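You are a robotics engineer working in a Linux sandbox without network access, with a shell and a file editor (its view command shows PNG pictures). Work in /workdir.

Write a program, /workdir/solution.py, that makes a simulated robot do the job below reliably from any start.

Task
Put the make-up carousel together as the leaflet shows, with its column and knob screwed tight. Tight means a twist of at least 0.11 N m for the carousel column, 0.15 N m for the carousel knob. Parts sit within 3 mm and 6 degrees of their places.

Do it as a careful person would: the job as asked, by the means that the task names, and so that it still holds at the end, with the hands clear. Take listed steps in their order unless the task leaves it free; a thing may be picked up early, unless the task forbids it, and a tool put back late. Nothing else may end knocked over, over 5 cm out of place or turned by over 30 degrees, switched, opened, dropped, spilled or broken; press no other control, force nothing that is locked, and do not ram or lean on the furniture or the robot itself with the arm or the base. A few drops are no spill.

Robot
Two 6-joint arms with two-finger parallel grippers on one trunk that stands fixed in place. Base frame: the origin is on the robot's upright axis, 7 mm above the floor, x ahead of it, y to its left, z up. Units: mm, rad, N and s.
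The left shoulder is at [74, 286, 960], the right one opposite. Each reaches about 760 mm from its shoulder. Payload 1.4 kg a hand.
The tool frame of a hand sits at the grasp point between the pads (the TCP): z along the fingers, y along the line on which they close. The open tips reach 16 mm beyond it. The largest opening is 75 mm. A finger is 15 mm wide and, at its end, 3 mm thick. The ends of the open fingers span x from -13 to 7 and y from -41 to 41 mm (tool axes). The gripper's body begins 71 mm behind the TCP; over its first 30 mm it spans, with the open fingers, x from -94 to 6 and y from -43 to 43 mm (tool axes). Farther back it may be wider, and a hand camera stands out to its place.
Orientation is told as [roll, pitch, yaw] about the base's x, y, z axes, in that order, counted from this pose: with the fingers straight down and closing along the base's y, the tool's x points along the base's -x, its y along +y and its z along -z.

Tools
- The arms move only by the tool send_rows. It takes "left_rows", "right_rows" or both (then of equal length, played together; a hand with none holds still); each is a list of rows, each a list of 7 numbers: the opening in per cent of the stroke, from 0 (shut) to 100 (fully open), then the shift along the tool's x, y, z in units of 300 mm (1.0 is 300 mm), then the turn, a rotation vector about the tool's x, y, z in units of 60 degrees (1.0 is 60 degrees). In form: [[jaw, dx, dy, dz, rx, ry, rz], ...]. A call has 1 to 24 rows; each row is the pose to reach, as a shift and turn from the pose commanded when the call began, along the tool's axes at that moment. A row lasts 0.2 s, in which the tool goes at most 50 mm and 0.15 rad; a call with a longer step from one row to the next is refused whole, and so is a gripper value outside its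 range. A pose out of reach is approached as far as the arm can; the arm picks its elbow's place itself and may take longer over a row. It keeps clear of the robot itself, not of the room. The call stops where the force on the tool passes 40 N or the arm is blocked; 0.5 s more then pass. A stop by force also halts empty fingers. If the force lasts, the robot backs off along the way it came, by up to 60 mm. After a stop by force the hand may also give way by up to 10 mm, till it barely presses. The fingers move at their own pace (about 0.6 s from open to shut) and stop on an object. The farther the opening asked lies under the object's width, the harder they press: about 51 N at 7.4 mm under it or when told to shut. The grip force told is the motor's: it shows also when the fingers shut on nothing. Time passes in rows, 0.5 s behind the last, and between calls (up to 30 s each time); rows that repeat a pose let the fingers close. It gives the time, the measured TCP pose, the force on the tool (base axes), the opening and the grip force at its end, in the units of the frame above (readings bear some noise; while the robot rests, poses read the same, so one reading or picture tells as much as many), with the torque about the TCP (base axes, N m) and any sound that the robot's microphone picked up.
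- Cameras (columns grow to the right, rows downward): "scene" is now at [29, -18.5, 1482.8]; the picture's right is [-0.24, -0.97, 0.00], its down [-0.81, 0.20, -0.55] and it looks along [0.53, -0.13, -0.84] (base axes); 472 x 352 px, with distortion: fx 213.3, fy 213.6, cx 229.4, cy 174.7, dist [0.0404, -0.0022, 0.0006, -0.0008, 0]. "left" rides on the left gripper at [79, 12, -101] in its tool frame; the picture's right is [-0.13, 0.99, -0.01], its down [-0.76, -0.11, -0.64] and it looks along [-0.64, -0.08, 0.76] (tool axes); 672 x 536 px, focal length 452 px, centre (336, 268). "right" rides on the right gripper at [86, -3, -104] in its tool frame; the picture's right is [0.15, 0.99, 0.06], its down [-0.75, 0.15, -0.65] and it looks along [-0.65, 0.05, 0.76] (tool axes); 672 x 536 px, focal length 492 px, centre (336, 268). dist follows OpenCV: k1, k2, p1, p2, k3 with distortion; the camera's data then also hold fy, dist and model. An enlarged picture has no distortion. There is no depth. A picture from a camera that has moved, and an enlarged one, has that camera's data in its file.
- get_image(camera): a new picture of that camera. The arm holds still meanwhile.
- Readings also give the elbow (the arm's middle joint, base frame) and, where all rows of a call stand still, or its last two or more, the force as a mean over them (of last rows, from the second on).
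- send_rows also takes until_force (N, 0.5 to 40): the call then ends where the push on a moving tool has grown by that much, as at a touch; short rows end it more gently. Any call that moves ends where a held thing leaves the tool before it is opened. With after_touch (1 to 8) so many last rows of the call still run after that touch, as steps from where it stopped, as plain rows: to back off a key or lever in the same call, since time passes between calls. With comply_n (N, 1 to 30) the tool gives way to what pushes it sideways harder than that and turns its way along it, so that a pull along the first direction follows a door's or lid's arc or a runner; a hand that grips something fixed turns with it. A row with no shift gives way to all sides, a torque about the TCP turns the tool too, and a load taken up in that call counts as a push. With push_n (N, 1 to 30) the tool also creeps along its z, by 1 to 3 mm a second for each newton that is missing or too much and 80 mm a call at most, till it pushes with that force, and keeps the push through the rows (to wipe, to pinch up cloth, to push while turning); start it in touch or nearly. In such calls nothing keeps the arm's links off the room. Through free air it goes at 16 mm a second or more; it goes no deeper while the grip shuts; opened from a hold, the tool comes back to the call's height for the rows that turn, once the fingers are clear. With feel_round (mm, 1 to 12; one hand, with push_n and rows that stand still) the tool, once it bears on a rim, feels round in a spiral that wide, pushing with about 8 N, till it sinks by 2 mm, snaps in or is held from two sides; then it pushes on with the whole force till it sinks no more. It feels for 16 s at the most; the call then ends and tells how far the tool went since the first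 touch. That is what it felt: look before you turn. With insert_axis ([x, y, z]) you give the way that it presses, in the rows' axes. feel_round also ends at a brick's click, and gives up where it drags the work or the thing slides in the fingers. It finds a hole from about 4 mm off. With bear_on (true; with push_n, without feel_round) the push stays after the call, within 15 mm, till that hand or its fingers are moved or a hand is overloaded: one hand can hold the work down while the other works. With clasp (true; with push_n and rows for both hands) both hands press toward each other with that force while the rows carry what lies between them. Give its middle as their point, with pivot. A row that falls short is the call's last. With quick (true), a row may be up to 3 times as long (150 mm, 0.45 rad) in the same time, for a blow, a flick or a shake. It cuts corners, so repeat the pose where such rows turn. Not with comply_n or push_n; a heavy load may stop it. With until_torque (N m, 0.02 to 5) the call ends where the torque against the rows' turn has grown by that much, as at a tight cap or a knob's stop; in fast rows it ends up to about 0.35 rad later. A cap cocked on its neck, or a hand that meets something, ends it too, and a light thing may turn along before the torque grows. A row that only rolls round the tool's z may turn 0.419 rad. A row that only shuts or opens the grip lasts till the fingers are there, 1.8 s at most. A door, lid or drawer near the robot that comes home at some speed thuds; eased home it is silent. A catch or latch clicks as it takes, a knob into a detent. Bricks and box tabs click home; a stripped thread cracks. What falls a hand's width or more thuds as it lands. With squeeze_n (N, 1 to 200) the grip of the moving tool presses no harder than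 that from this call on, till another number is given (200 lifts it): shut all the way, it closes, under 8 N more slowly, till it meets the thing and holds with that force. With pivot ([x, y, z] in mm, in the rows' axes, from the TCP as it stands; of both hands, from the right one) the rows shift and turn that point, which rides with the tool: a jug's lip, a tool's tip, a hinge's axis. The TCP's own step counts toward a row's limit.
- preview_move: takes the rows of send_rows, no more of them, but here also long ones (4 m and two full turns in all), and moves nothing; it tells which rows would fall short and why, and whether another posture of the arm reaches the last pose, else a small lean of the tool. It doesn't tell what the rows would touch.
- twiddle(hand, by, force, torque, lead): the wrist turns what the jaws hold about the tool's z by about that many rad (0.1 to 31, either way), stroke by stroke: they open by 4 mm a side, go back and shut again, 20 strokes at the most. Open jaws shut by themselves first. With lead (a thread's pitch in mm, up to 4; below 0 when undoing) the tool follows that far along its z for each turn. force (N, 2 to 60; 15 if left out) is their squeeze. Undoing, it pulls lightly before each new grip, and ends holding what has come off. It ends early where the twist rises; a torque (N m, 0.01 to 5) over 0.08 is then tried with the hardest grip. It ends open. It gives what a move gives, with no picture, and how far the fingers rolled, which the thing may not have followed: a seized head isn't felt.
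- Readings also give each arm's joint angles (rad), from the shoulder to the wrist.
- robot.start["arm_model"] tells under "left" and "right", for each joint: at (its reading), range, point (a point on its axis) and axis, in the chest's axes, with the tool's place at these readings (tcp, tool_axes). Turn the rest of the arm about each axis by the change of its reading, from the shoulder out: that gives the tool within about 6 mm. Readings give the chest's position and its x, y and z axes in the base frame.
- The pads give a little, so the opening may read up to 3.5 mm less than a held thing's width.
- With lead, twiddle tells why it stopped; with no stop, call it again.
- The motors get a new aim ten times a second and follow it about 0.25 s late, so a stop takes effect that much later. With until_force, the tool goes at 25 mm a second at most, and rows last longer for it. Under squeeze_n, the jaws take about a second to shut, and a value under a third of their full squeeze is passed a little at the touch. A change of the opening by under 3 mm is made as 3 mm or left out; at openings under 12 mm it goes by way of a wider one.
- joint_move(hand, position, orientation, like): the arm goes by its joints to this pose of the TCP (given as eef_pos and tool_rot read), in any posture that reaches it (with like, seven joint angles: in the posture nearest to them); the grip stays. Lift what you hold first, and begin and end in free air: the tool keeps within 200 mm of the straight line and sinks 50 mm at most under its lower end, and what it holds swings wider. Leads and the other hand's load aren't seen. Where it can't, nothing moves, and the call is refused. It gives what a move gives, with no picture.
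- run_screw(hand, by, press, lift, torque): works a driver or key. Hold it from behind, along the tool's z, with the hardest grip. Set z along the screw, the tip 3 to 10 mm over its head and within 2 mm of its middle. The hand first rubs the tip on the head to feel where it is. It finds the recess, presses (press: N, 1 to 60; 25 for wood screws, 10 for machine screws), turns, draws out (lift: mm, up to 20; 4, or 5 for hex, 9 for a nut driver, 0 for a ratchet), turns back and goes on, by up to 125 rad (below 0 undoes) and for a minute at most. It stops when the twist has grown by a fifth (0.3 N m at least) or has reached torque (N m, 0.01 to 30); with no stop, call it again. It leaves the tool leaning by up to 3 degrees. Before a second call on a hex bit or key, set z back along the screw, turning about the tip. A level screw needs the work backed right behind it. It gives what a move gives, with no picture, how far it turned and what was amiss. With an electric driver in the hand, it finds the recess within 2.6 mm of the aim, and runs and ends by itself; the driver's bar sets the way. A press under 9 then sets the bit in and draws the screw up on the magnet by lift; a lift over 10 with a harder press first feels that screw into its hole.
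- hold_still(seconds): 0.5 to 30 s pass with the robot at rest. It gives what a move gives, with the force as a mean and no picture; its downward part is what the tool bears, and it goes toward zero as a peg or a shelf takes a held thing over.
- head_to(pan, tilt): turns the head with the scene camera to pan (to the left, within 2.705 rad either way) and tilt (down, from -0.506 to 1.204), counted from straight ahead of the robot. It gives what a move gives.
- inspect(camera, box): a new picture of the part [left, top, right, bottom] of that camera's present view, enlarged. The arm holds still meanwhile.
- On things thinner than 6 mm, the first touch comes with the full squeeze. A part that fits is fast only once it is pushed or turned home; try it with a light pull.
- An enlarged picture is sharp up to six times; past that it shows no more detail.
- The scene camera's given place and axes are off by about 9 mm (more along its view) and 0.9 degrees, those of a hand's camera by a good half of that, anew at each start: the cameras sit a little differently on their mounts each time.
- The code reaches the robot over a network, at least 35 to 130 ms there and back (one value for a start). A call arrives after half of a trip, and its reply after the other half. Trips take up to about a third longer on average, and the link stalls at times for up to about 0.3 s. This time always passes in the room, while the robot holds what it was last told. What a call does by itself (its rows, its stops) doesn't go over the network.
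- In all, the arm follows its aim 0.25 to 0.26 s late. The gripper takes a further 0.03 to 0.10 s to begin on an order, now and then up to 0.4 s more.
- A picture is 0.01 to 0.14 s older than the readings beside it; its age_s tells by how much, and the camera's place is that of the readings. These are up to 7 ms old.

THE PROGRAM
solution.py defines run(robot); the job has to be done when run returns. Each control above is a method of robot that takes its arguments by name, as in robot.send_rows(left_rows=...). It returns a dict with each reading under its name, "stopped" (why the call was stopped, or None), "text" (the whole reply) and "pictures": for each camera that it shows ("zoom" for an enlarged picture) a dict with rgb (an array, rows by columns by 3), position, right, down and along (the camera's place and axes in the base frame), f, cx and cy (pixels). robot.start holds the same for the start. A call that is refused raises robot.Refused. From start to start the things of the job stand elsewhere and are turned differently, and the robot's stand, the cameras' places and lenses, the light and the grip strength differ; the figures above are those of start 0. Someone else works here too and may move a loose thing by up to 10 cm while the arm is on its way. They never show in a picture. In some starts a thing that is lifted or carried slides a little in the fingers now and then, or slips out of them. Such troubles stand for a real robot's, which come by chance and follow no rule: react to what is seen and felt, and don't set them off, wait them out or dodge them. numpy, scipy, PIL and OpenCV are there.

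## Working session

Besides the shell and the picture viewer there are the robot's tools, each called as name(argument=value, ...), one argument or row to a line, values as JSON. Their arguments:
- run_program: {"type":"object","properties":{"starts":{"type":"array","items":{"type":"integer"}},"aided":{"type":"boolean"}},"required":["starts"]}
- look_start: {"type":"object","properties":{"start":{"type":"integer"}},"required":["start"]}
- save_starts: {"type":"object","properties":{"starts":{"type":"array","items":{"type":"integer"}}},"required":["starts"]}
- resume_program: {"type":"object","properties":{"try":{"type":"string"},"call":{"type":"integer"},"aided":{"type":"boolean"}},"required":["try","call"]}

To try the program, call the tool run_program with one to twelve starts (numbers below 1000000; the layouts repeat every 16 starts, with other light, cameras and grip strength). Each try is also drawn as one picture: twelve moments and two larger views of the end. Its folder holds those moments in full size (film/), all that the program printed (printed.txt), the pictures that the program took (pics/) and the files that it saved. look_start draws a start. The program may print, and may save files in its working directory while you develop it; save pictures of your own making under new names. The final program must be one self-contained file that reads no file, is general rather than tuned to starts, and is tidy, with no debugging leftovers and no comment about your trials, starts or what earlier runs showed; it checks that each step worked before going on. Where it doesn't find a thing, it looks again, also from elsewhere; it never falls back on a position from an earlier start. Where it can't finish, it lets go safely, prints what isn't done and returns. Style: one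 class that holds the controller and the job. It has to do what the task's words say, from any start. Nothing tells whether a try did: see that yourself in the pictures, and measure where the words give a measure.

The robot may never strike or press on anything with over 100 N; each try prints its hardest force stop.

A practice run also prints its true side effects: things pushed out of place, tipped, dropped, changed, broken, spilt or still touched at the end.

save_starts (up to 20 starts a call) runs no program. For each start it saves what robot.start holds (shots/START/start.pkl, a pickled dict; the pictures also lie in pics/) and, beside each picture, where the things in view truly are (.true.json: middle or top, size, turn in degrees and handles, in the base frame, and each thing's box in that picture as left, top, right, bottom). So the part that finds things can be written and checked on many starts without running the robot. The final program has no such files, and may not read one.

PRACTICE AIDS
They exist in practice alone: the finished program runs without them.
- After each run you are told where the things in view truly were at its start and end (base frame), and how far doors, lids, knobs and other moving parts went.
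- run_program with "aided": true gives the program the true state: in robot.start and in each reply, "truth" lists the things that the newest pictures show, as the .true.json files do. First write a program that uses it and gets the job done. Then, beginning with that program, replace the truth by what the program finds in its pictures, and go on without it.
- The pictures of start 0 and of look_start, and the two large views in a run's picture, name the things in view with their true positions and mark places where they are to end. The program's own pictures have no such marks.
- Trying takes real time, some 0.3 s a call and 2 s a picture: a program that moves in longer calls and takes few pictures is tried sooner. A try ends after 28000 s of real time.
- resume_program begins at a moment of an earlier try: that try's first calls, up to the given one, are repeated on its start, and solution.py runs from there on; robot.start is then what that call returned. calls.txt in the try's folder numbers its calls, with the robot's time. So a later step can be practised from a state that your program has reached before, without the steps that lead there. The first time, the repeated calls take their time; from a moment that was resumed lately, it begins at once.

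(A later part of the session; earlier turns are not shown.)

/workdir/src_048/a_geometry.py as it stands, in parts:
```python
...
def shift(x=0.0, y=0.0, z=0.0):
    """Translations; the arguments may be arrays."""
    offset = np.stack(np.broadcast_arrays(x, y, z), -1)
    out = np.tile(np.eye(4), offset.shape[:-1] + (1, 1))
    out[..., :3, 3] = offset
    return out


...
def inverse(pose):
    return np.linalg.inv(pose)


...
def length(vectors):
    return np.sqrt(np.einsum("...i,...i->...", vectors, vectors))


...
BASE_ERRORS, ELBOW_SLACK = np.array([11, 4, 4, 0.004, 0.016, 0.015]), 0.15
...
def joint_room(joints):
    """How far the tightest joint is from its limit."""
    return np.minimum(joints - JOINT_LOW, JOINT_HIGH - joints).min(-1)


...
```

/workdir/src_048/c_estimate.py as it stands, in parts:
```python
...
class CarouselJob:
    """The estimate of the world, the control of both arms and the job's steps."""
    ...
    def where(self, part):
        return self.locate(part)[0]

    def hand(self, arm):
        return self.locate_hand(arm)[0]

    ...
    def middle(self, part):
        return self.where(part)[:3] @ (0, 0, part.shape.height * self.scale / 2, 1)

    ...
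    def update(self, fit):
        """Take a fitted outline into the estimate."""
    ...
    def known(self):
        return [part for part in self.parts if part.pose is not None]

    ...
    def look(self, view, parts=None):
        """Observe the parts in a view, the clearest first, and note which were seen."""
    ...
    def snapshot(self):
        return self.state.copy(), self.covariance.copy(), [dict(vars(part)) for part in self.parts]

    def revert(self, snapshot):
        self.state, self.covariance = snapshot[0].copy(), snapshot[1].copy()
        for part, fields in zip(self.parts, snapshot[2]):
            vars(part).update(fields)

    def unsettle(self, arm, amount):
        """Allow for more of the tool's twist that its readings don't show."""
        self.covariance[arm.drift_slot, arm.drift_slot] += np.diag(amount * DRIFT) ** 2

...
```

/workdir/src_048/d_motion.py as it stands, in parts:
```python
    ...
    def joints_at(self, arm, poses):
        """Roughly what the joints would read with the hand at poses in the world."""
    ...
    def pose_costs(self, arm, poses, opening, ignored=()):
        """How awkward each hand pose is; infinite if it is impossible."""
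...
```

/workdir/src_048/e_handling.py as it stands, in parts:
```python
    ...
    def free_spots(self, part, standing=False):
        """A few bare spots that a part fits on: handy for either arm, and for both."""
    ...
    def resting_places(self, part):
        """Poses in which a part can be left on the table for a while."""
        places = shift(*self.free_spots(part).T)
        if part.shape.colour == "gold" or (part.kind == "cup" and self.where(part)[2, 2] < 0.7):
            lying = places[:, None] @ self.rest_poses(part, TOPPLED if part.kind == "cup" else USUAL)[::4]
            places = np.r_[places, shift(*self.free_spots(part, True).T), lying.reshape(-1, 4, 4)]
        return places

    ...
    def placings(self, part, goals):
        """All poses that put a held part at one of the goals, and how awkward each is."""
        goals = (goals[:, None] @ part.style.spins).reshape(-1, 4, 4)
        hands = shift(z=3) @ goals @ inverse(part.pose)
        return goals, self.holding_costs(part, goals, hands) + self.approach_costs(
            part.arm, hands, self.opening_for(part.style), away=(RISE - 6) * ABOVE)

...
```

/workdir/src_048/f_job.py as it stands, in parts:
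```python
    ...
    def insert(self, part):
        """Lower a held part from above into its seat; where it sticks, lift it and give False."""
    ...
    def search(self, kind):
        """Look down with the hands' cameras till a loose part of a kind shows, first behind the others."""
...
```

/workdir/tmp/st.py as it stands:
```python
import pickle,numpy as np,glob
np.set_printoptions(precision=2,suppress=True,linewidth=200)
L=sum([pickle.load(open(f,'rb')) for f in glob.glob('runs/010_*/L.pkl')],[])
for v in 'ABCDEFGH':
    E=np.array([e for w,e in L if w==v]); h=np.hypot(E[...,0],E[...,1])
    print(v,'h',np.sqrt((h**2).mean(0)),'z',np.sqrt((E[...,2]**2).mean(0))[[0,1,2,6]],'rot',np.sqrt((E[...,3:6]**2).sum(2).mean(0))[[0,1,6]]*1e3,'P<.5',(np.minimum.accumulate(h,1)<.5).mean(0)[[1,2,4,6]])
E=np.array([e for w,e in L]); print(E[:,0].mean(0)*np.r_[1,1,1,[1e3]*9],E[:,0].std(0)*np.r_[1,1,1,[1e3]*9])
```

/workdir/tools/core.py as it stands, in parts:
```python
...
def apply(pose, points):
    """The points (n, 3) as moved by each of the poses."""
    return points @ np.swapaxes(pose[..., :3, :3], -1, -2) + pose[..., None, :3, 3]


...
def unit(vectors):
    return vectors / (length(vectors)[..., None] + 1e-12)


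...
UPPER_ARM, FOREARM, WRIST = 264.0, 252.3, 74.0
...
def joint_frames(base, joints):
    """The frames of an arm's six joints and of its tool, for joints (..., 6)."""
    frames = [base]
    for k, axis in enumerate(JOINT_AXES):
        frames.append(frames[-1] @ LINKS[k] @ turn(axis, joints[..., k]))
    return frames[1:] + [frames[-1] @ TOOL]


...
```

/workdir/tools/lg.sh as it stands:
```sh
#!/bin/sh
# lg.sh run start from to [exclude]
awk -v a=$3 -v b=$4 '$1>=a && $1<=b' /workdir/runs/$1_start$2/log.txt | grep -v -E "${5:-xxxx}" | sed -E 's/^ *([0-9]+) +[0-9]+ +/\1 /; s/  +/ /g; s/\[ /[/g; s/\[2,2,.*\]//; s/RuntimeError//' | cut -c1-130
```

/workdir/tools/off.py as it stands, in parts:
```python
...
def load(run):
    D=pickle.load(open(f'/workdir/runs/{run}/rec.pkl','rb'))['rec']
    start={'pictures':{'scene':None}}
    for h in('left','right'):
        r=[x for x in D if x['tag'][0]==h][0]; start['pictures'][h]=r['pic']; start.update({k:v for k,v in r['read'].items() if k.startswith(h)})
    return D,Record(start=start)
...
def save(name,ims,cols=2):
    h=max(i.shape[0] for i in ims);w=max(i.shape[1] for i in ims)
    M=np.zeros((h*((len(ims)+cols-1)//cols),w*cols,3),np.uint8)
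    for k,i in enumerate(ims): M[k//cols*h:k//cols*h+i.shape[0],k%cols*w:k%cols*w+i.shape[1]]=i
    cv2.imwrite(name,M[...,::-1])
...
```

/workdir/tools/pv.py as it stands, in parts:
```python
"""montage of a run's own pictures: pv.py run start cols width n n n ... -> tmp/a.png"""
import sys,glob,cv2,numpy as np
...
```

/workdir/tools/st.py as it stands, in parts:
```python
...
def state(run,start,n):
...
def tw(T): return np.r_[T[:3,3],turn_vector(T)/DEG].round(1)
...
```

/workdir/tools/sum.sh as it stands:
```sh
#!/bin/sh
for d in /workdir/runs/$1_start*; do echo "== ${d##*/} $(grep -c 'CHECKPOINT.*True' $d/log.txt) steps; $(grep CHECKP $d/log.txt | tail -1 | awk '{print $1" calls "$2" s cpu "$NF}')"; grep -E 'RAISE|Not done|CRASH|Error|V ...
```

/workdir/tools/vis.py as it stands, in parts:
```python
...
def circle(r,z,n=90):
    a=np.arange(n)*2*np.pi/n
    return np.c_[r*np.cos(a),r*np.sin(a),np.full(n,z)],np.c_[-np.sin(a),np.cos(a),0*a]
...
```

```bash
cd /workdir; sh tools/sum.sh 048 200 | head -70
```

```text
== 048_start161 1 steps; 127 calls 217 s cpu 19
36 86 ("the right arm doesn't reach that far")
12  105 198 ("the column can't be put in place as it is held")
127 217 PRINT Not done: placing the foot, fitting the ring, fitting the lower tier, fitting the divider, fitting the divider, fitting the divider, fitting the divider, fitting the divider, fitting th
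== 048_start162 20 steps; 1061 calls 1401 s cpu 86
981 1300 ("the cup isn't where it should be")
== 048_start164 20 steps; 1144 calls 1462 s cpu 89
134 212 ('the left arm was stopped: stopped in row 4 (left hand): the held thing left the tool; the commanded pose is now the measured one')
== 048_start166 20 steps; 1036 calls 1428 s cpu 76
== 048_start167 19 steps; 1197 calls 1686 s cpu 187
622 798 ('the upper tier has shifted in the fingers')
960 1281 ('the right arm was stopped: stopped in row 8 (right hand): the held thing left the tool; the commanded pose is now the measured one')
979 1311 ('the left arm was stopped: stopped in row 4 (left hand): the held thing left the tool; the commanded pose is now the measured one')
1026 1373 ("the cup isn't as it seemed")
1039 1388 ("the cup isn't where it should be")
3 1094 1466 ("the cup isn't as it seemed")
1147 1577 ('the cup is out of reach')
2 1169 1628 ("the cup isn't as it seemed")
1197 1686 PRINT Not done: fitting the cup.
== 048_start168 20 steps; 1104 calls 1504 s cpu 93
== 048_start169 20 steps; 1174 calls 1635 s cpu 108
475 601 ('the column has moved')
980 1388 ('the left arm was stopped: stopped in row 4 (left hand): the held thing left the tool; the commanded pose is now the measured one')
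1080 1511 ('the right arm was stopped: stopped in row 4 (right hand): the held thing left the tool; the commanded pose is now the measured one')
== 048_start171 20 steps; 1061 calls 1354 s cpu 79
== 048_start172 20 steps; 944 calls 1271 s cpu 73
== 048_start173 20 steps; 1085 calls 1441 s cpu 93
709 894 ('the right arm was stopped: stopped in row 2 (right hand): the held thing left the tool; the commanded pose is now the measured one')
991 1320 ('the right arm was stopped: stopped in row 4 (right hand): the held thing left the tool; the commanded pose is now the measured one')
== 048_start174 20 steps; 1235 calls 1626 s cpu 96
352 430 ('the divider has moved')
== 048_start175 20 steps; 1098 calls 1530 s cpu 89
128 209 ("the ring isn't where it should be")
157 255 ('the right arm was stopped: stopped in row 5 (right hand): the held thing left the tool; the commanded pose is now the measured one')
```

```bash
cd /workdir && sh tools/lg.sh 048 161 20 110 "settled\|lift" | cut -c1-200 | head -48; cat > tmp/n6.py <<'E'
import sys,re,os; sys.path.insert(0,'/workdir/tools')
from st import *
ns=sorted(int(f[-8:-4]) for f in glob.glob('/workdir/runs/048_start161/v*.pkl')); print(ns[-5:])
j=CarouselJob.__new__(CarouselJob); f=sorted(glob.glob('/workdir/runs/048_start161/cp*.pkl')); print(f); vars(j).update(pickle.load(open('/workdir/runs/048_start161/cp127.pkl','rb'))[1]); j.mishaps=0
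p=j.column; print(p.arm.name,tw(j.where(p)),tw(j.hand(p.arm)),tw(p.pose),j.free_spots(p),j.free_spots(p,True),j.reserved)
g,c=j.placings(p,j.resting_places(p)); print(len(g),np.isfinite(c).sum())
H=shift(z=3)@g@inverse(p.pose); print((joint_room(j.joints_at(p.arm,H))>JOINT_SPARE).sum(), np.isfinite(j.pose_costs(p.arm,H,46)).sum())
E
python tmp/n6.py
```

```text
22 look l 1.9 low53(2.6,0d) col64(2.6,0d) kno57(2.5,0d) cup51(2.4,2d) cup53(2.4,0d) cup67(1.6,0d)
25 look l 1.2 foo62 low63 col59 cup66(0.7,4d) cup62 cup57(1.2,0d)
26 calibrate right
28 look r 13.7 rin49(4.2,0d) col66(4.1,0d) cup66(3.7,3d) cup59(3.9,0d)
31 look r 8.6 rin78 div65 div75(1.7,1d) div77(0.7,2d) div75 col67
34 look r 6.7 foo58(4.4,0d) div60(5.7,1d) div63(5.3,1d) div74(5.5,2d) div74(5.3,1d) div67(5.3,1d) upp63(5.4,0d) hol44(6.6,0d)
36 look r 4.4 rin70(2.9,0d) low70(3.2,0d) col62(3.0,0d) cup67(2.9,2d) cup72(3.2,1d) cup75(3.0,0d)
36 RAISE ("the right arm doesn't reach that far")
36 PRINT Trouble: the right arm doesn't reach that far.
36 recover
36 survey
44 look H foo67(1.9,0d) rin60(1.9,0d) low63(1.9,0d) div80(2.1,0d) div71(2.0,0d) div70(2.1,0d) div70(2.0,0d) div70(2.3,0d) div69(1.
45 survey
51 look H foo66 rin59 low63 div79 div71 div71 div70 div71 div67 col68 upp70 kno57 cup70 cup60 cup61 hol53
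51 calibrate left
53 look l 1.1 foo67 col48 kno63 cup58(0.3,2d) cup65 cup64
55 look l 0.8 foo70 low67 col65 cup68 cup67
58 look l 1.6 low59 kno60 cup76 cup56 cup64
61 look l 1.3 low62 kno56 cup64(0.5,10d)
63 look l 3.9 low55(2.9,0d) col54(2.5,0d) kno62(2.9,0d) cup50(2.8,0d) cup63(2.6,0d) cup59(2.8,0d)
65 look l 1.2 foo64 rin81 low54 col58 cup53 cup55
66 calibrate right
68 look r 0.7 foo55 col66 cup66 cup62
71 look r 0.8 rin79 div61 div74 div74 div81 div79 col71
74 look r 1.1 foo59 rin87 div76 div55 div59 div71 div69(2.2,1d) div69 col63 hol47
76 look r 5.4 foo68(2.1,0d) rin75(2.7,0d) low63(2.0,0d) col59(2.5,0d) kno65(2.0,0d) cup88(2.1,0d) cup79(2.4,0d) cup74(2.4,0d)
79 look r 0.8 foo58 rin87 low62(1.3,0d) col60 kno58(1.3,0d) cup65(1.3,0d) cup64 cup61(1.3,0d)
81 look r 0.9 low71 col63 kno67 cup68 cup68 cup63
82 survey
88 look H foo67 rin59 low63 div79 div70 div71 div70 div71 div69 col70 upp70 kno57 cup70 cup62 cup61 hol53
88 CHECKPOINT prepare () True cpu 16
88 place_foot
88 set_aside column
88 take column #24
88 pick column view #2
88 reach_for right column [-9. 0. 48.] 49.04
90 look r 3.2 foo62(11.1,0d) rin!76 col61(10.5,0d) cup53(8.6,1d)
96 settled 4 [-0.6 0.4 0. ] 0.5d lag [0. 0. 2.] room 0.60
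97 look r 0.9 col54(1.4,1d) cup73(0.6,8d)
99 settled 1 [0.9 0.8 0.5] 0.6d lag [-3. -1. -4.] room 0.68
100 jaw 26.2 36.4
101 lift [-2.2 -0.9 -6.4]
102 lift [-0.9 -0.5 -1.1]
103 lift [0.7 -0.5 -0.2]
104 look r 0.3 col*57 cup68
105 look H col*68(12.5,7d)
105 set_down column #33
105 bring_over column #33 65
[88, 90, 97, 104, 105]
['/workdir/runs/048_start161/cp115.pkl', '/workdir/runs/048_start161/cp127.pkl', '/workdir/runs/048_start161/cp88.pkl']
right [ 503.4 -124.   131.   -93.    45.    86.3] [479.8 -87.3 126.2  88.3 155.4   0.3] [-43.6   1.6  -4.1 124.8   6.8 122.9] [[ 430 -280    0]
 [ 450 -290    0]
 [ 430 -280    0]] [[ 520  190    0]
 [ 460 -290    0]
 [ 420 -190    0]] [[498.   -56.     0.   110.22]
 [498.   -56.     0.   110.22]]
792 0
105 0
```

```bash
cd /workdir && python - <<'E'
import re,glob,os
for d in sorted(glob.glob('/workdir/runs/04[2378]_start*')+glob.glob('/workdir/runs/039_start*')):
    prep=False
    for l in open(d+'/log.txt'):
        if 'CHECKPOINT prepare' in l: prep=True
        if prep and re.search(r' look [lr] ',l):
            big=[(k,float(m)) for k,m in re.findall(r' (\w{3})\d+\(([\d.]+),',l) if float(m)>4]
            if len({k for k,m in big})>=2: print(d[-12:],re.sub(' +',' ',l.strip())[:150])
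E
sed -n 76,129p src/c_estimate.py; grep -n "^DRIFT\|^JOINT_ERRORS\|^BASE_ERRORS\|^BUILD_ERRORS" -B2 -A3 src/a_geometry.py | cut -c1-130
```

```text
042_start109 52 110 look r 3.7 foo64(9.8,0d) rin79(9.6,0d) col71(9.9,1d) cup83(9.5,0d)
042_start109 101 166 look r 4.7 low74(5.1,0d) col68(6.5,0d) cup73(4.3,0d) cup70(4.3,0d)
042_start113 49 99 look r 4.7 foo60(7.5,0d) col60(7.5,0d)
043_start128 76 152 look r 6.1 foo72(3.9,0d) low65(4.6,0d) kno62(4.7,0d) cup58(5.4,1d) cup68(4.9,0d) cup77(4.4,0d)
047_start145 75 136 look r 5.0 rin66(5.0,0d) div72(5.0,0d) col53(6.6,0d)
047_start147 49 111 look r 3.1 foo67(6.8,0d) col76(5.4,1d)
048_start161 90 184 look r 3.2 foo62(11.1,0d) rin!76 col61(10.5,0d) cup53(8.6,1d)
048_start172 54 121 look r 4.9 foo63(5.0,0d) low62(4.0,0d) col63(4.3,0d) kno66(5.1,0d) cup!48(2.9,0d) cup64(3.6,0d)
048_start175 97 172 look r 3.2 foo66(4.2,0d) rin65(3.6,0d) div60(3.6,0d) kno50(4.8,0d)

    def note_pose(self, arm, read):
        joints = joints_for(arm.base, read)
        change = joints - arm.joints
        arm.read, arm.joints = read, joints
        arm.directions = np.clip(arm.directions + change / 0.003, -1, 1)
        arm.frames = joint_frames(arm.base, joints)
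        arm.twists = error_twists(arm.frames, joints, arm.directions)
        # What the error model leaves over is new at every posture.
        kept, slot = np.exp(-length(change) / 0.5), arm.drift_slot
        self.state[slot] *= kept
        self.covariance[slot] *= kept
        self.covariance[:, slot] *= kept
        self.unsettle(arm, np.sqrt(1 - kept ** 2) * np.interp(joints[2], (0.3, 0.9), (2.5, 1)))

    def floor(self):
        """The base frame in the world, and the slopes of its twist by the state."""
        slopes = np.zeros((6, len(self.state)))
        slopes[2, TABLE] = -1
        return shift(z=-self.state[TABLE]), slopes

    def corrected(self, pose, slopes, slot):
        """A pose and its slopes, after the twist that the state holds in a slot."""
        pose = pose @ motion(self.state[slot])
        slopes[:, slot] += adjoint(pose)
        return pose, slopes

    def locate_hand(self, arm):
        error, slopes = self.floor()
        twist, twist_slopes = base_error(arm.joints, self.state[arm.base_slot])
        slopes[:, arm.base_slot] = adjoint(error @ arm.base) @ twist_slopes
        error = error @ arm.base @ motion(twist) @ inverse(arm.base)
        for twists, step in zip(arm.twists, motion(arm.twists @ self.state[arm.error_slot])):
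            slopes[:, arm.error_slot] += adjoint(error) @ twists
            error = error @ step
        return self.corrected(error @ arm.read, slopes, arm.drift_slot)

    def locate_camera(self, view):
        if view.arm:
            hand, slopes = self.locate_hand(view.arm)
            return self.corrected(hand @ view.arm.mount, slopes, view.arm.mount_slot)
        floor, slopes = self.floor()
        return self.corrected(floor @ view.given, slopes, HEAD)

    def locate_carrier(self, part):
        if part.arm:
            return self.locate_hand(part.arm)
        if part.parent:
            return self.locate(part.parent)
        return np.eye(4), np.zeros((6, len(self.state)))

    def locate(self, part):
        carrier, slopes = self.locate_carrier(part)
        return self.corrected(carrier @ part.pose, slopes, part.slot)
146-# Spread of each joint's reading error, by term: offset, gain, sine and cosine of
147-# twice the angle, sag for each N m, and play.
148:JOINT_ERRORS = 0.01 * np.array([
149-    [0.7, 0.15, 0.07, 0.07, 0.00, 0.18],
150-    [0.8, 0.20, 0.07, 0.07, 0.07, 0.00],
151-    [0.5, 0.30, 0.07, 0.07, 0.08, 0.00],
--
154-    [5.0, 0.10, 0.05, 0.05, 0.00, 0.05]])
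155-# Spread of the errors in the arm's build: (joint, twist component, spread).
156:BUILD_ERRORS = [(1, 0, 1), (1, 1, 0.5), (2, 2, 0.7), (2, 5, 0.004), (3, 2, 0.7), (5, 2, 1),
157-                (5, 4, 0.002)]
158-# Spread of the twist by which the whole arm seems to be set off. Near full stretch
159-# only so much of it shows as this change of the elbow's angle can make up.
160:BASE_ERRORS, ELBOW_SLACK = np.array([11, 4, 4, 0.004, 0.016, 0.015]), 0.15
161-# Spread of the tool's twist that these errors leave unexplained.
162:DRIFT = np.array([0.45, 0.45, 0.45, 0.0017, 0.0017, 0.0017])
163-
164-
165-def read_pose(reply, name):
```

```bash
cd /workdir && cat > tmp/n7.py <<'E'
import sys,re,os; sys.path.insert(0,'/workdir/tools')
from st import *
for run,s,n in ((48,161,76),(48,161,90),(42,109,52),(42,109,101),(42,113,49),(47,147,49),(48,172,54),(43,128,76)):
    j,v=state(run,s,n); a=v.arm
    print('==',run,s,n,'q',a.joints.round(2),'base',j.state[a.base_slot].round(3),'sd',np.sqrt(np.diag(j.covariance)[a.base_slot]).round(3))
    b=j.snapshot(); m0={id(p):j.middle(p) for p in j.known()}; h0=j.hand(a)
    for mode in (0,1):
        j.revert(b)
        if mode:
            j.unsettle(a,4); j.covariance[a.base_slot,a.base_slot]+=np.diag(.3*BASE_ERRORS)**2; j.covariance[a.error_slot,a.error_slot]+=.3**2*np.eye(a.error_slot.stop-a.error_slot.start)
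        j.look(v)
        print(mode,(j.hand(a)-h0)[:3,3].round(1),' '.join(f"{p.kind[:3]}{'' if p.seen else '?' if p.seen is None else '!'}{length(j.middle(p)-m0[id(p)]):.0f}" for p in j.known()), (j.middle(j.column)-m0[id(j.column)]).round(1))
E
python tmp/n7.py; grep -n "def base_error" -A22 src/a_geometry.py
```

```text
== 48 161 76 q [ 0.93  0.85  0.92  1.18  0.78 -1.81] base [32.2   3.97 -5.01  0.   -0.02  0.03] sd [1.17 1.73 2.48 0.   0.   0.01]
0 [ 2.9 -0.5 -4.5] foo2 rin3 low2 div?3 div?3 div?3 div?3 div?3 div?3 col2 upp?3 kno2 cup2 cup2 cup2 hol?3 [ 0.8 -2.4 -0. ]
1 [ 2.2  0.8 -4.8] foo1 rin1 low1 div?1 div?1 div?1 div?1 div?1 div?1 col1 upp?1 kno1 cup1 cup1 cup1 hol?1 [ 0.3 -1.  -0.1]
== 48 161 90 q [0.39 0.87 0.93 1.28 0.03 1.34] base [33.4   0.01 -5.8  -0.   -0.02  0.04] sd [0.79 0.63 1.75 0.   0.   0.01]
0 [2.3 1.1 2. ] foo11 rin!0 low?0 div?0 div?0 div?0 div?0 div?0 div?0 col10 upp?0 kno?0 cup?0 cup9 cup?0 hol?0 [-9.4 -3.5 -0. ]
1 [9.4 4.7 2.2] foo0 rin?0 low?0 div?0 div?0 div?0 div?0 div?0 div?0 col0 upp?0 kno?0 cup?0 cup0 cup?0 hol?0 [-0.2 -0.  -0. ]
== 42 109 52 q [ 0.34  0.9   0.9   1.38 -0.02  1.4 ] base [-29.54   0.44   1.7   -0.    -0.     0.  ] sd [3.7  2.36 2.84 0.   0.   0.01]
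0 [-2.1  3.1 -0.2] foo10 rin10 low?9 div?10 div?10 div?10 div?10 div?10 div?10 col10 upp?10 kno?9 cup?9 cup?9 cup9 hol?10 [ 9.5  2.3 -0. ]
1 [-4.9  2.5 -0.1] foo7 rin7 low?7 div?7 div?7 div?7 div?7 div?7 div?7 col7 upp?7 kno?6 cup?6 cup?6 cup7 hol?7 [ 6.8  1.6 -0. ]
== 42 109 101 q [ 0.77  0.98  0.77  1.06  0.   -0.03] base [-19.09   2.46   2.6   -0.     0.    -0.01] sd [0.64 1.57 1.34 0.   0.   0.  ]
0 [-2.8  3.5 -0.6] foo?5 rin?3 low5 div?3 div?3 div?3 div?3 div?3 div?3 col7 upp?4 kno?5 cup?5 cup5 cup4 hol?3 [ 4.6 -4.6  0. ]
1 [-3.1  3.9 -0.4] foo?4 rin?3 low5 div?3 div?3 div?3 div?3 div?3 div?3 col6 upp?4 kno?5 cup?5 cup4 cup5 hol?3 [ 4.6 -3.9  0. ]
== 42 113 49 q [0.38 0.91 0.84 1.35 0.03 1.34] base [28.97 -5.6  -1.06 -0.   -0.02  0.01] sd [1.34 1.27 2.71 0.   0.   0.01]
0 [ 3.5 -1.4  2.8] foo7 rin?1 low?1 div?1 div?1 div?1 div?1 div?1 div?1 col8 upp?1 kno?1 cup?1 cup?1 cup?1 hol?1 [-7.5 -0.8  0.2]
1 [ 9.4 -0.9  2.3] foo1 rin?1 low?1 div?1 div?1 div?1 div?1 div?1 div?1 col1 upp?1 kno?0 cup?1 cup?0 cup?1 hol?1 [-0.5 -0.5  0.1]
== 47 147 49 q [ 0.32  0.96  0.7   1.39 -0.17  1.64] base [26.08 -1.03 -1.41 -0.   -0.01 -0.01] sd [1.59 2.1  2.88 0.   0.   0.01]
0 [0.9 0.2 0.2] foo9 rin?2 low?1 div?2 div?2 div?2 div?2 div?2 div?2 col1 upp?2 kno?1 cup?1 cup?1 cup?1 hol?2 [-0.8  0.7  0. ]
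1 [7.8 0.2 0.3] foo2 rin?2 low?2 div?2 div?2 div?2 div?2 div?2 div?2 col2 upp?2 kno?2 cup?2 cup?2 cup?2 hol?2 [-1.4  1.2 -0. ]
== 48 172 54 q [ 0.33  1.04  0.56  1.3  -0.21 -0.64] base [-19.69   1.26   1.08  -0.    -0.01   0.  ] sd [2.35 1.89 2.82 0.   0.   0.01]
0 [-3.9  2.5  1.4] foo5 rin?6 low4 div?6 div?6 div?6 div?6 div?6 div?6 col4 upp?6 kno5 cup!3 cup4 cup?3 hol?6 [ 3.9  1.  -0. ]
1 [-6.3  1.8  1.4] foo3 rin?3 low2 div?3 div?3 div?3 div?3 div?3 div?3 col2 upp?3 kno3 cup!1 cup2 cup?2 hol?3 [2.  0.6 0. ]
== 43 128 76 q [ 0.53  0.96  0.64  1.41 -0.03 -0.04] base [-22.73  -2.5    2.72  -0.    -0.02   0.01] sd [1.12 1.63 2.68 0.   0.   0.01]
0 [-4.3  3.1  3.3] foo4 rin?3 low5 div?4 div?4 div?4 div?4 div?4 div?4 col?3 upp?3 kno5 cup5 cup5 cup4 hol?4 [ 3.   1.9 -0.1]
1 [-6.5  1.7  3.6] foo2 rin?1 low2 div?2 div?2 div?2 div?2 div?2 div?2 col?1 upp?1 kno2 cup2 cup2 cup2 hol?2 [ 1.3  0.8 -0. ]
231:def base_error(joints, twist):
232-    """The twist by which an arm's base seems off at a posture, and its slopes by the full twist."""
233-    shoulder, _, wrist = (frame[:3, 3] for frame in joint_frames(np.eye(4), joints)[1:4])
234-    outward = unit(wrist - shoulder)
235-    stretch = np.r_[outward, np.cross(wrist, outward)]
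236-    slack = ELBOW_SLACK * (UPPER_ARM + FOREARM) / 2 * np.sin(max(joints[2], 0) / 2)
237-    asked = stretch @ twist
238-    shown = slopes = np.eye(6)
239-    if abs(asked) > slack:
240-        shown = np.eye(6) * slack / abs(asked)
241-        slopes = shown - shown @ np.outer(twist, stretch) / asked
242-    # The first joint's offset already stands for the full turn about the upright axis.
243-    upright = np.diag([0, 0, 0, 0, 0, 1])
244-    return (shown - upright) @ twist, slopes - upright
245-
246-
247-def hand_balls(opening, camera):
248-    """Balls (x, y, z, radius) that fill the hand, in tool axes."""
249-    balls = []
250-    for z, thickness, back, count in (
251-            (14.4, 3.2, -6.5, 4), (11, 3.7, -10, 4), (7, 4.4, -13, 4), (2.5, 5.2, -17.5, 4),
252-            (-3, 6.1, -22, 4), (-9, 7.2, -28, 4), (-16, 9.5, -34, 4), (-24, 12.8, -41, 4),
253-            (-34, 17, -52, 3), (-46, 22, -78, 4), (-62, 34, -94, 4)):
```

```bash
cd /workdir; cat > tmp/n8.py <<'E'
import sys,re,os; sys.path.insert(0,'/workdir/tools')
from st import *
import core
from multiprocessing import Pool
def one(d):
    run,s=map(int,re.findall(r'(\d+)_start(\d+)',d)[0]); out=[]
    cps=sorted(int(f.split('cp')[-1][:-4]) for f in glob.glob(d+'/cp*.pkl')); F=pickle.load(open(f'{d}/cp{cps[-1]}.pkl','rb'))[1]
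    ns=[int(l.split()[0]) for l in open(d+'/log.txt') if re.search(' look [lr] ',l)]
    for n in ns:
        try: dd=pickle.load(open(f'{d}/v{n:04d}.pkl','rb'))
        except Exception: continue
        a=dd[1].arm
        if not a or a.joints[2]>1.25 or n<cps[0]: continue
        j,v=state(run,s,n); a=v.arm; j.unsettle(a,10); j.look(v,[p for p in j.known() if not p.arm])
        if sum(bool(p.seen) for p in j.known() if not p.arm)<2: continue
        H=j.hand(a); j.state=F['state'].copy()
        tw_=j.state[a.base_slot]; sh,_,wr=(f[:3,3] for f in joint_frames(np.eye(4),a.joints)[1:4]); o=unit(wr-sh); asked=np.r_[o,np.cross(wr,o)]@tw_
        H1=j.hand(a); core.ELBOW_SLACK=99; H0=j.hand(a); core.ELBOW_SLACK=.15
        w=inverse(a.read)@np.r_[apply(a.base,wr[None])[0],1]
        out.append((run,s,n,a.side,a.joints[2],asked,asked+o@((H-H0)@w)[:3],asked+o@((H1-H0)@w)[:3],tw_[0]))
    return out
if __name__=='__main__':
    R=np.array([r for rr in Pool(2).map(one,sorted(glob.glob('/workdir/runs/04[2378]_start*')),1) for r in rr]); np.save('tmp/n8.npy',R); print(R.shape)
E
time python tmp/n8.py; cat > tmp/n8p.py <<'E'
import sys; sys.path.insert(0,'/workdir/tools')
from off import *
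R=np.load('tmp/n8.npy'); k=(UPPER_ARM+FOREARM)/2*np.sin(np.maximum(R[:,4],.02)/2)
im=np.full((700,900,3),255,np.uint8); P=lambda x,y:(int(450+x*800),int(350-y*800))
for g in np.arange(-.5,.51,.1):
    cv2.line(im,P(g,-1),P(g,1),(220,)*3); cv2.line(im,P(-1,g),P(1,g),(220,)*3); cv2.putText(im,'%.1f'%g,P(g,-.42),0,.4,(0,0,0)); cv2.putText(im,'%.1f'%g,P(-.55,g),0,.4,(0,0,0))
for r,kk in zip(R,k):
    c=np.random.default_rng(int(r[1]*2+r[3])).integers(0,220,3).tolist(); cv2.circle(im,P(np.clip(r[5]/kk,-.55,.55),r[6]/kk),2 if r[2]>200 else 5,c,-1 if r[2]>200 else 1)
cv2.imwrite('tmp/a.png',im)
E
python tmp/n8p.py
```

```text
(2679, 9)
real	5m17.802s
user	9m47.999s
sys	0m12.341s
```

View /workdir/tmp/a.png

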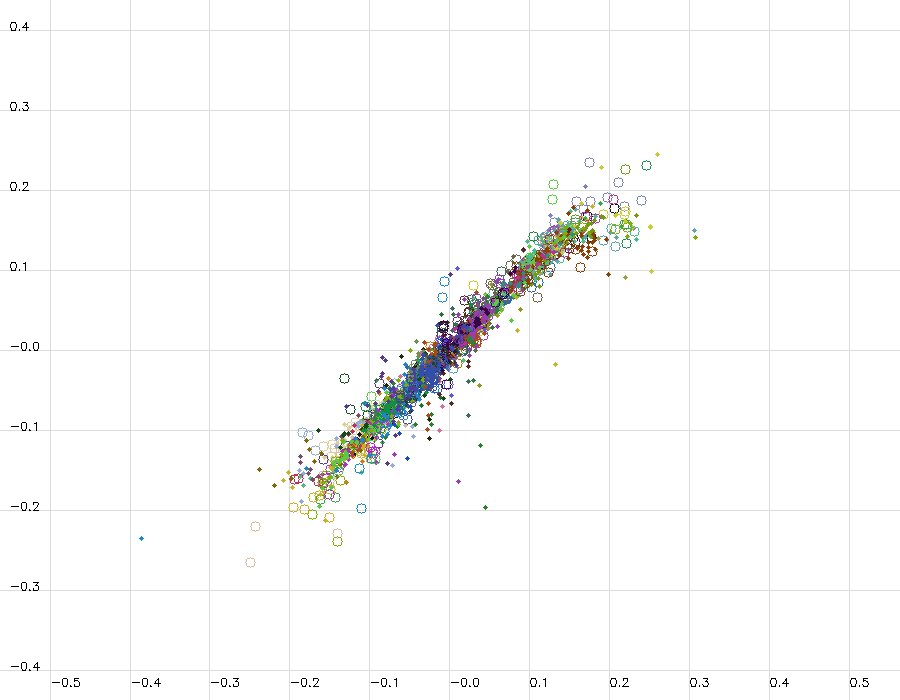

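```bash
cd /workdir && sh tools/lg.sh 048 167 945 1150 "settled\|lift\|offset\|lowered" | cut -c1-150 | sed 's/stopped in row/row/; s/the commanded pose.*//' | grep -v "PRINT\| survey\| recover" | head -100
```

```text
945 look H low62 div63 div63 div46 upp73 kno79 cup73 cup70 cup76 hol51
945 CHECKPOINT screw ('knob',) True cpu 69
945 lay_on cup
945 take cup #3
945 pick cup view #2
945 reach_for right cup [-6.3 0. 54.6] 60.24
948 look r 0.7 low46 div50 div49 cup69 cup52(0.6,2d) cup53
951 settled 1 [0.7 -0.1 0.4] 0.4d lag [1. -0. -4.] room 0.55
952 look r 0.7 div48 div43 cup56 cup50 cup51
953 settled 0 [-0.7 -0. -0. ] 0.2d lag [1. -1. -4.] room 0.55
954 jaw 41.2 7.1
955 lift [-0.5 -0.2 -3.6]
956 lift [-0.7 -1.1 -2.9]
957 lift [-0.1 0.3 -1.3]
958 look r 0.6 div53 div44 cup*51 cup52 cup51
959 look H cup*?0
959 bring_over cup #3 37.35
960 TEXT heard: thud, thud, thud
960 RAISE ('the right arm was stopped: row 8 (right hand): the held thing left the tool; 
961 jaw 13.0 0.0
968 look H low66 div62 div65 div47 upp73 kno80 cup68 cup76 hol52
968 found cup [0, 1, 2] 6s (1, [403.0, -629.0, 21.0], -0.09, True)
968 lay_on cup
968 take cup #3
968 pick cup view #2
968 reach_for left cup [-3.1 5.5 54.6] 60.23
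970 look l 0.3 low58 div50 div57 div55 col72 cup70(0.1,4d)
973 settled 1 [1.2 -0.2 1.3] 0.5d lag [-0. 3. -4.] room 0.83
974 look l 0.3 div68 div55 cup66
975 settled 0 [0. 0.6 -0.2] 0.3d lag [-0. 2. -4.] room 0.86
976 jaw 40.9 8.3
977 lift [-2.2 0.3 -6.7]
978 lift [-0.8 0.1 -1.7]
979 RAISE ('the left arm was stopped: row 4 (left hand): the held thing left the tool; 
980 jaw 9.3 0.0
987 look H low66 div61 div62 div47 upp73 kno80 cup72 cup75 hol51
987 found cup [0, 1] 4s (0, [557.0, 188.0, 31.0], 1.0, False)
987 lay_on cup
987 take cup #3
987 pick cup view #2
987 reach_for left cup [-6.3 0. 54.6] 60.23
989 look l 0.3 div55 cup75 cup78
991 settled 0 [-0.1 -0.4 -1.9] 0.2d lag [-0. -1. -1.] room 0.30
992 look l 0.4 div64 cup58 cup66
993 settled 0 [-0. -0.5 0.4] 0.1d lag [-0. -0. -2.] room 0.27
994 jaw 40.9 7.0
995 lift [-2.8 0.3 -4.1]
996 lift [1. -1. 1.]
997 lift [-0.6 -0.7 -1.7]
998 look l 0.8 div57 cup80 cup*57(1.8,1d)
999 look H cup*74
999 bring_over cup #3 37.35
1000 insert cup
1001 look l 1.8 upp66 cup!20 cup*55 hol66
1002 look H cup*65 upp68
1003 settled 0 [-0.8 -0.2 0.3] 0.3d lag [1. -2. -1.] room 0.48
1004 look l 1.3 upp61 cup!19 cup*53
1005 look H cup*85 upp62
1007 settled 1 [0.5 -0.2 -0.4] 0.4d lag [-1. -2. 0.] room 0.52
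1009 lowered 9.8 True [1. -1. 9.6 -0.1 0.3] [0. -1. -1.]
1010 lowered 3.3 True [0.3 -1.2 1.5 -0.1 0.5] [0. -1. 1.]
1010 lowered 2.5 True [0.3 -1.2 1.5 -0.1 0.5] [0. -1. 1.]
1010 offset insert [0.3 -1.2 1.5 -0.1 0.5 -0.4]
1010 offset insert [0.3 -1.2 1.5 -0.1 0.5 -0.4]
1010 let_go cup [439.9 -25.2 156.3] [1,1,3,0.04,0.04,0.04] upper tier
1015 look l 0.8 upp74 cup!18 cup71 hol65
1015 check_seat cup left 0
1015 offset sits [0.1 -0.5 0.4 0. -0. 0.2]
1015 CHECKPOINT lay_on ('cup',) True cpu 87
1015 lay_on cup
1015 take cup #2
1015 examine cup
1017 look H cup48
1019 look r 0.2 cup!20 hol51
1022 look r 0.4 cup!16 hol46
1024 look r 0.0 cup!14
1026 look H cup50
1026 search cup
1026 RAISE ("the cup isn't as it seemed")
1032 look H low66 div64 div63 div48 upp72 kno78 cup70 cup73 hol51
1032 found cup [0, 1, 2] 6s (1, [436.0, -638.0, 21.0], -0.06, True)
1032 lay_on cup
1032 take cup #2
1032 pick cup view #2
1032 reach_for left cup [-6.6 3.8 53.4] 60.23
1034 look l 0.8 cup74
1037 settled 1 [-0.1 0.6 0.2] 0.3d lag [-1. -1. -3.] room 0.64
1038 look l 0.0 cup!13
1039 look H cup!14
1039 RAISE ("the cup isn't where it should be")
1039 withdraw left
1049 look H low67 div64 div65 div48 upp72 kno79 cup69 cup!6 cup74 hol52
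1049 found cup [0, 1] 4s (0, [477.0, 210.0, 31.0], 1.0, False)
1049 lay_on cup
1049 take cup #2
1049 pick cup view #2
1049 reach_for left cup [-3.8 6.6 53.4] 60.23
1051 look l 0.9 foo53 low54 div71 div65 div58 col67 cup!33 cup71
1053 settled 0 [-1. -0. -1.5] 0.6d lag [1. -2. 0.] room 0.45
1054 look l 0.5 foo!53 low51 div72 div72 div69 cup65
```

```bash
cd /workdir && cat > tmp/n9.py <<'E'
import re,glob,os,collections
N=collections.Counter(); S=collections.Counter(); NS=collections.Counter(); runs=0; bad=0
for d in sorted(glob.glob('/workdir/runs/04[02378]_start*')+glob.glob('/workdir/runs/03[2789]_start*')):
    if not os.path.exists(d+'/log.txt'): continue
    cur=None; ev=[]; n=collections.Counter(); k=0
    for l in open(d+'/log.txt'):
        w=l.split()
        if len(w)<4: continue
        if w[2]=='pick': cur=w[3]; t0=None
        if w[2]=='jaw' and cur and t0 is None: t0=int(w[1]); n[cur]+=1; k+=1; f=w[4]
        if w[2] in('bring_over','insert','set_down','pick','present','hand_over'): ph=w[2]
        if 'RAISE' in l and ('left the tool' in l or 'slipped out' in l) : ev.append(f'{cur}#{k}/{ph[:5]}/{int(w[1])-t0}s/{f}N'); S[cur]+=1
    N+=n; runs+=1
    if ev: print(d[-12:],*ev); NS+=n; bad+=1
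print(runs,bad,{k:(S[k],NS[k],N[k]) for k in N})
E
python tmp/n9.py
```

```text
/032_start75 cup#19/pick/5s/6.5N
/032_start76 cup#18/bring/8s/6.0N cup#20/pick/4s/6.4N
38_start1017 foot#3/pick/5s/29.7N knob#16/bring/8s/35.2N knob#18/pick/3s/34.5N
38_start1039 column#12/bring/15s/34.4N
38_start1056 lower#5/pick/5s/30.8N
039_start100 knob#16/bring/7s/38.9N
039_start101 ring#1/pick/4s/12.5N ring#4/pick/4s/16.1N cup#19/pick/4s/7.1N
039_start105 column#12/pick/5s/34.9N
039_start106 ring#2/bring/6s/12.7N
039_start108 lower#3/bring/8s/27.6N
042_start109 column#12/pick/4s/37.7N
042_start118 lower#3/bring/7s/28.4N
043_start127 cup#19/bring/7s/7.3N
043_start130 column#12/pick/6s/34.8N column#12/pick/7s/34.8N knob#17/pick/5s/36.2N
048_start164 ring#4/pick/5s/14.4N
048_start167 cup#18/bring/8s/7.1N cup#19/pick/5s/8.3N
048_start169 cup#19/pick/5s/7.0N cup#22/pick/5s/6.8N
048_start173 knob#17/pick/4s/36.5N cup#21/pick/5s/10.2N
048_start175 ring#4/pick/3s/14.3N
91 19 {'ring': (5, 29, 129), 'foot': (1, 20, 94), 'lower': (3, 23, 92), 'divider': (0, 114, 517), 'column': (5, 59, 258), 'upper': (0, 19, 83), 'knob': (5, 65, 240), 'cup': (10, 65, 276)}
```

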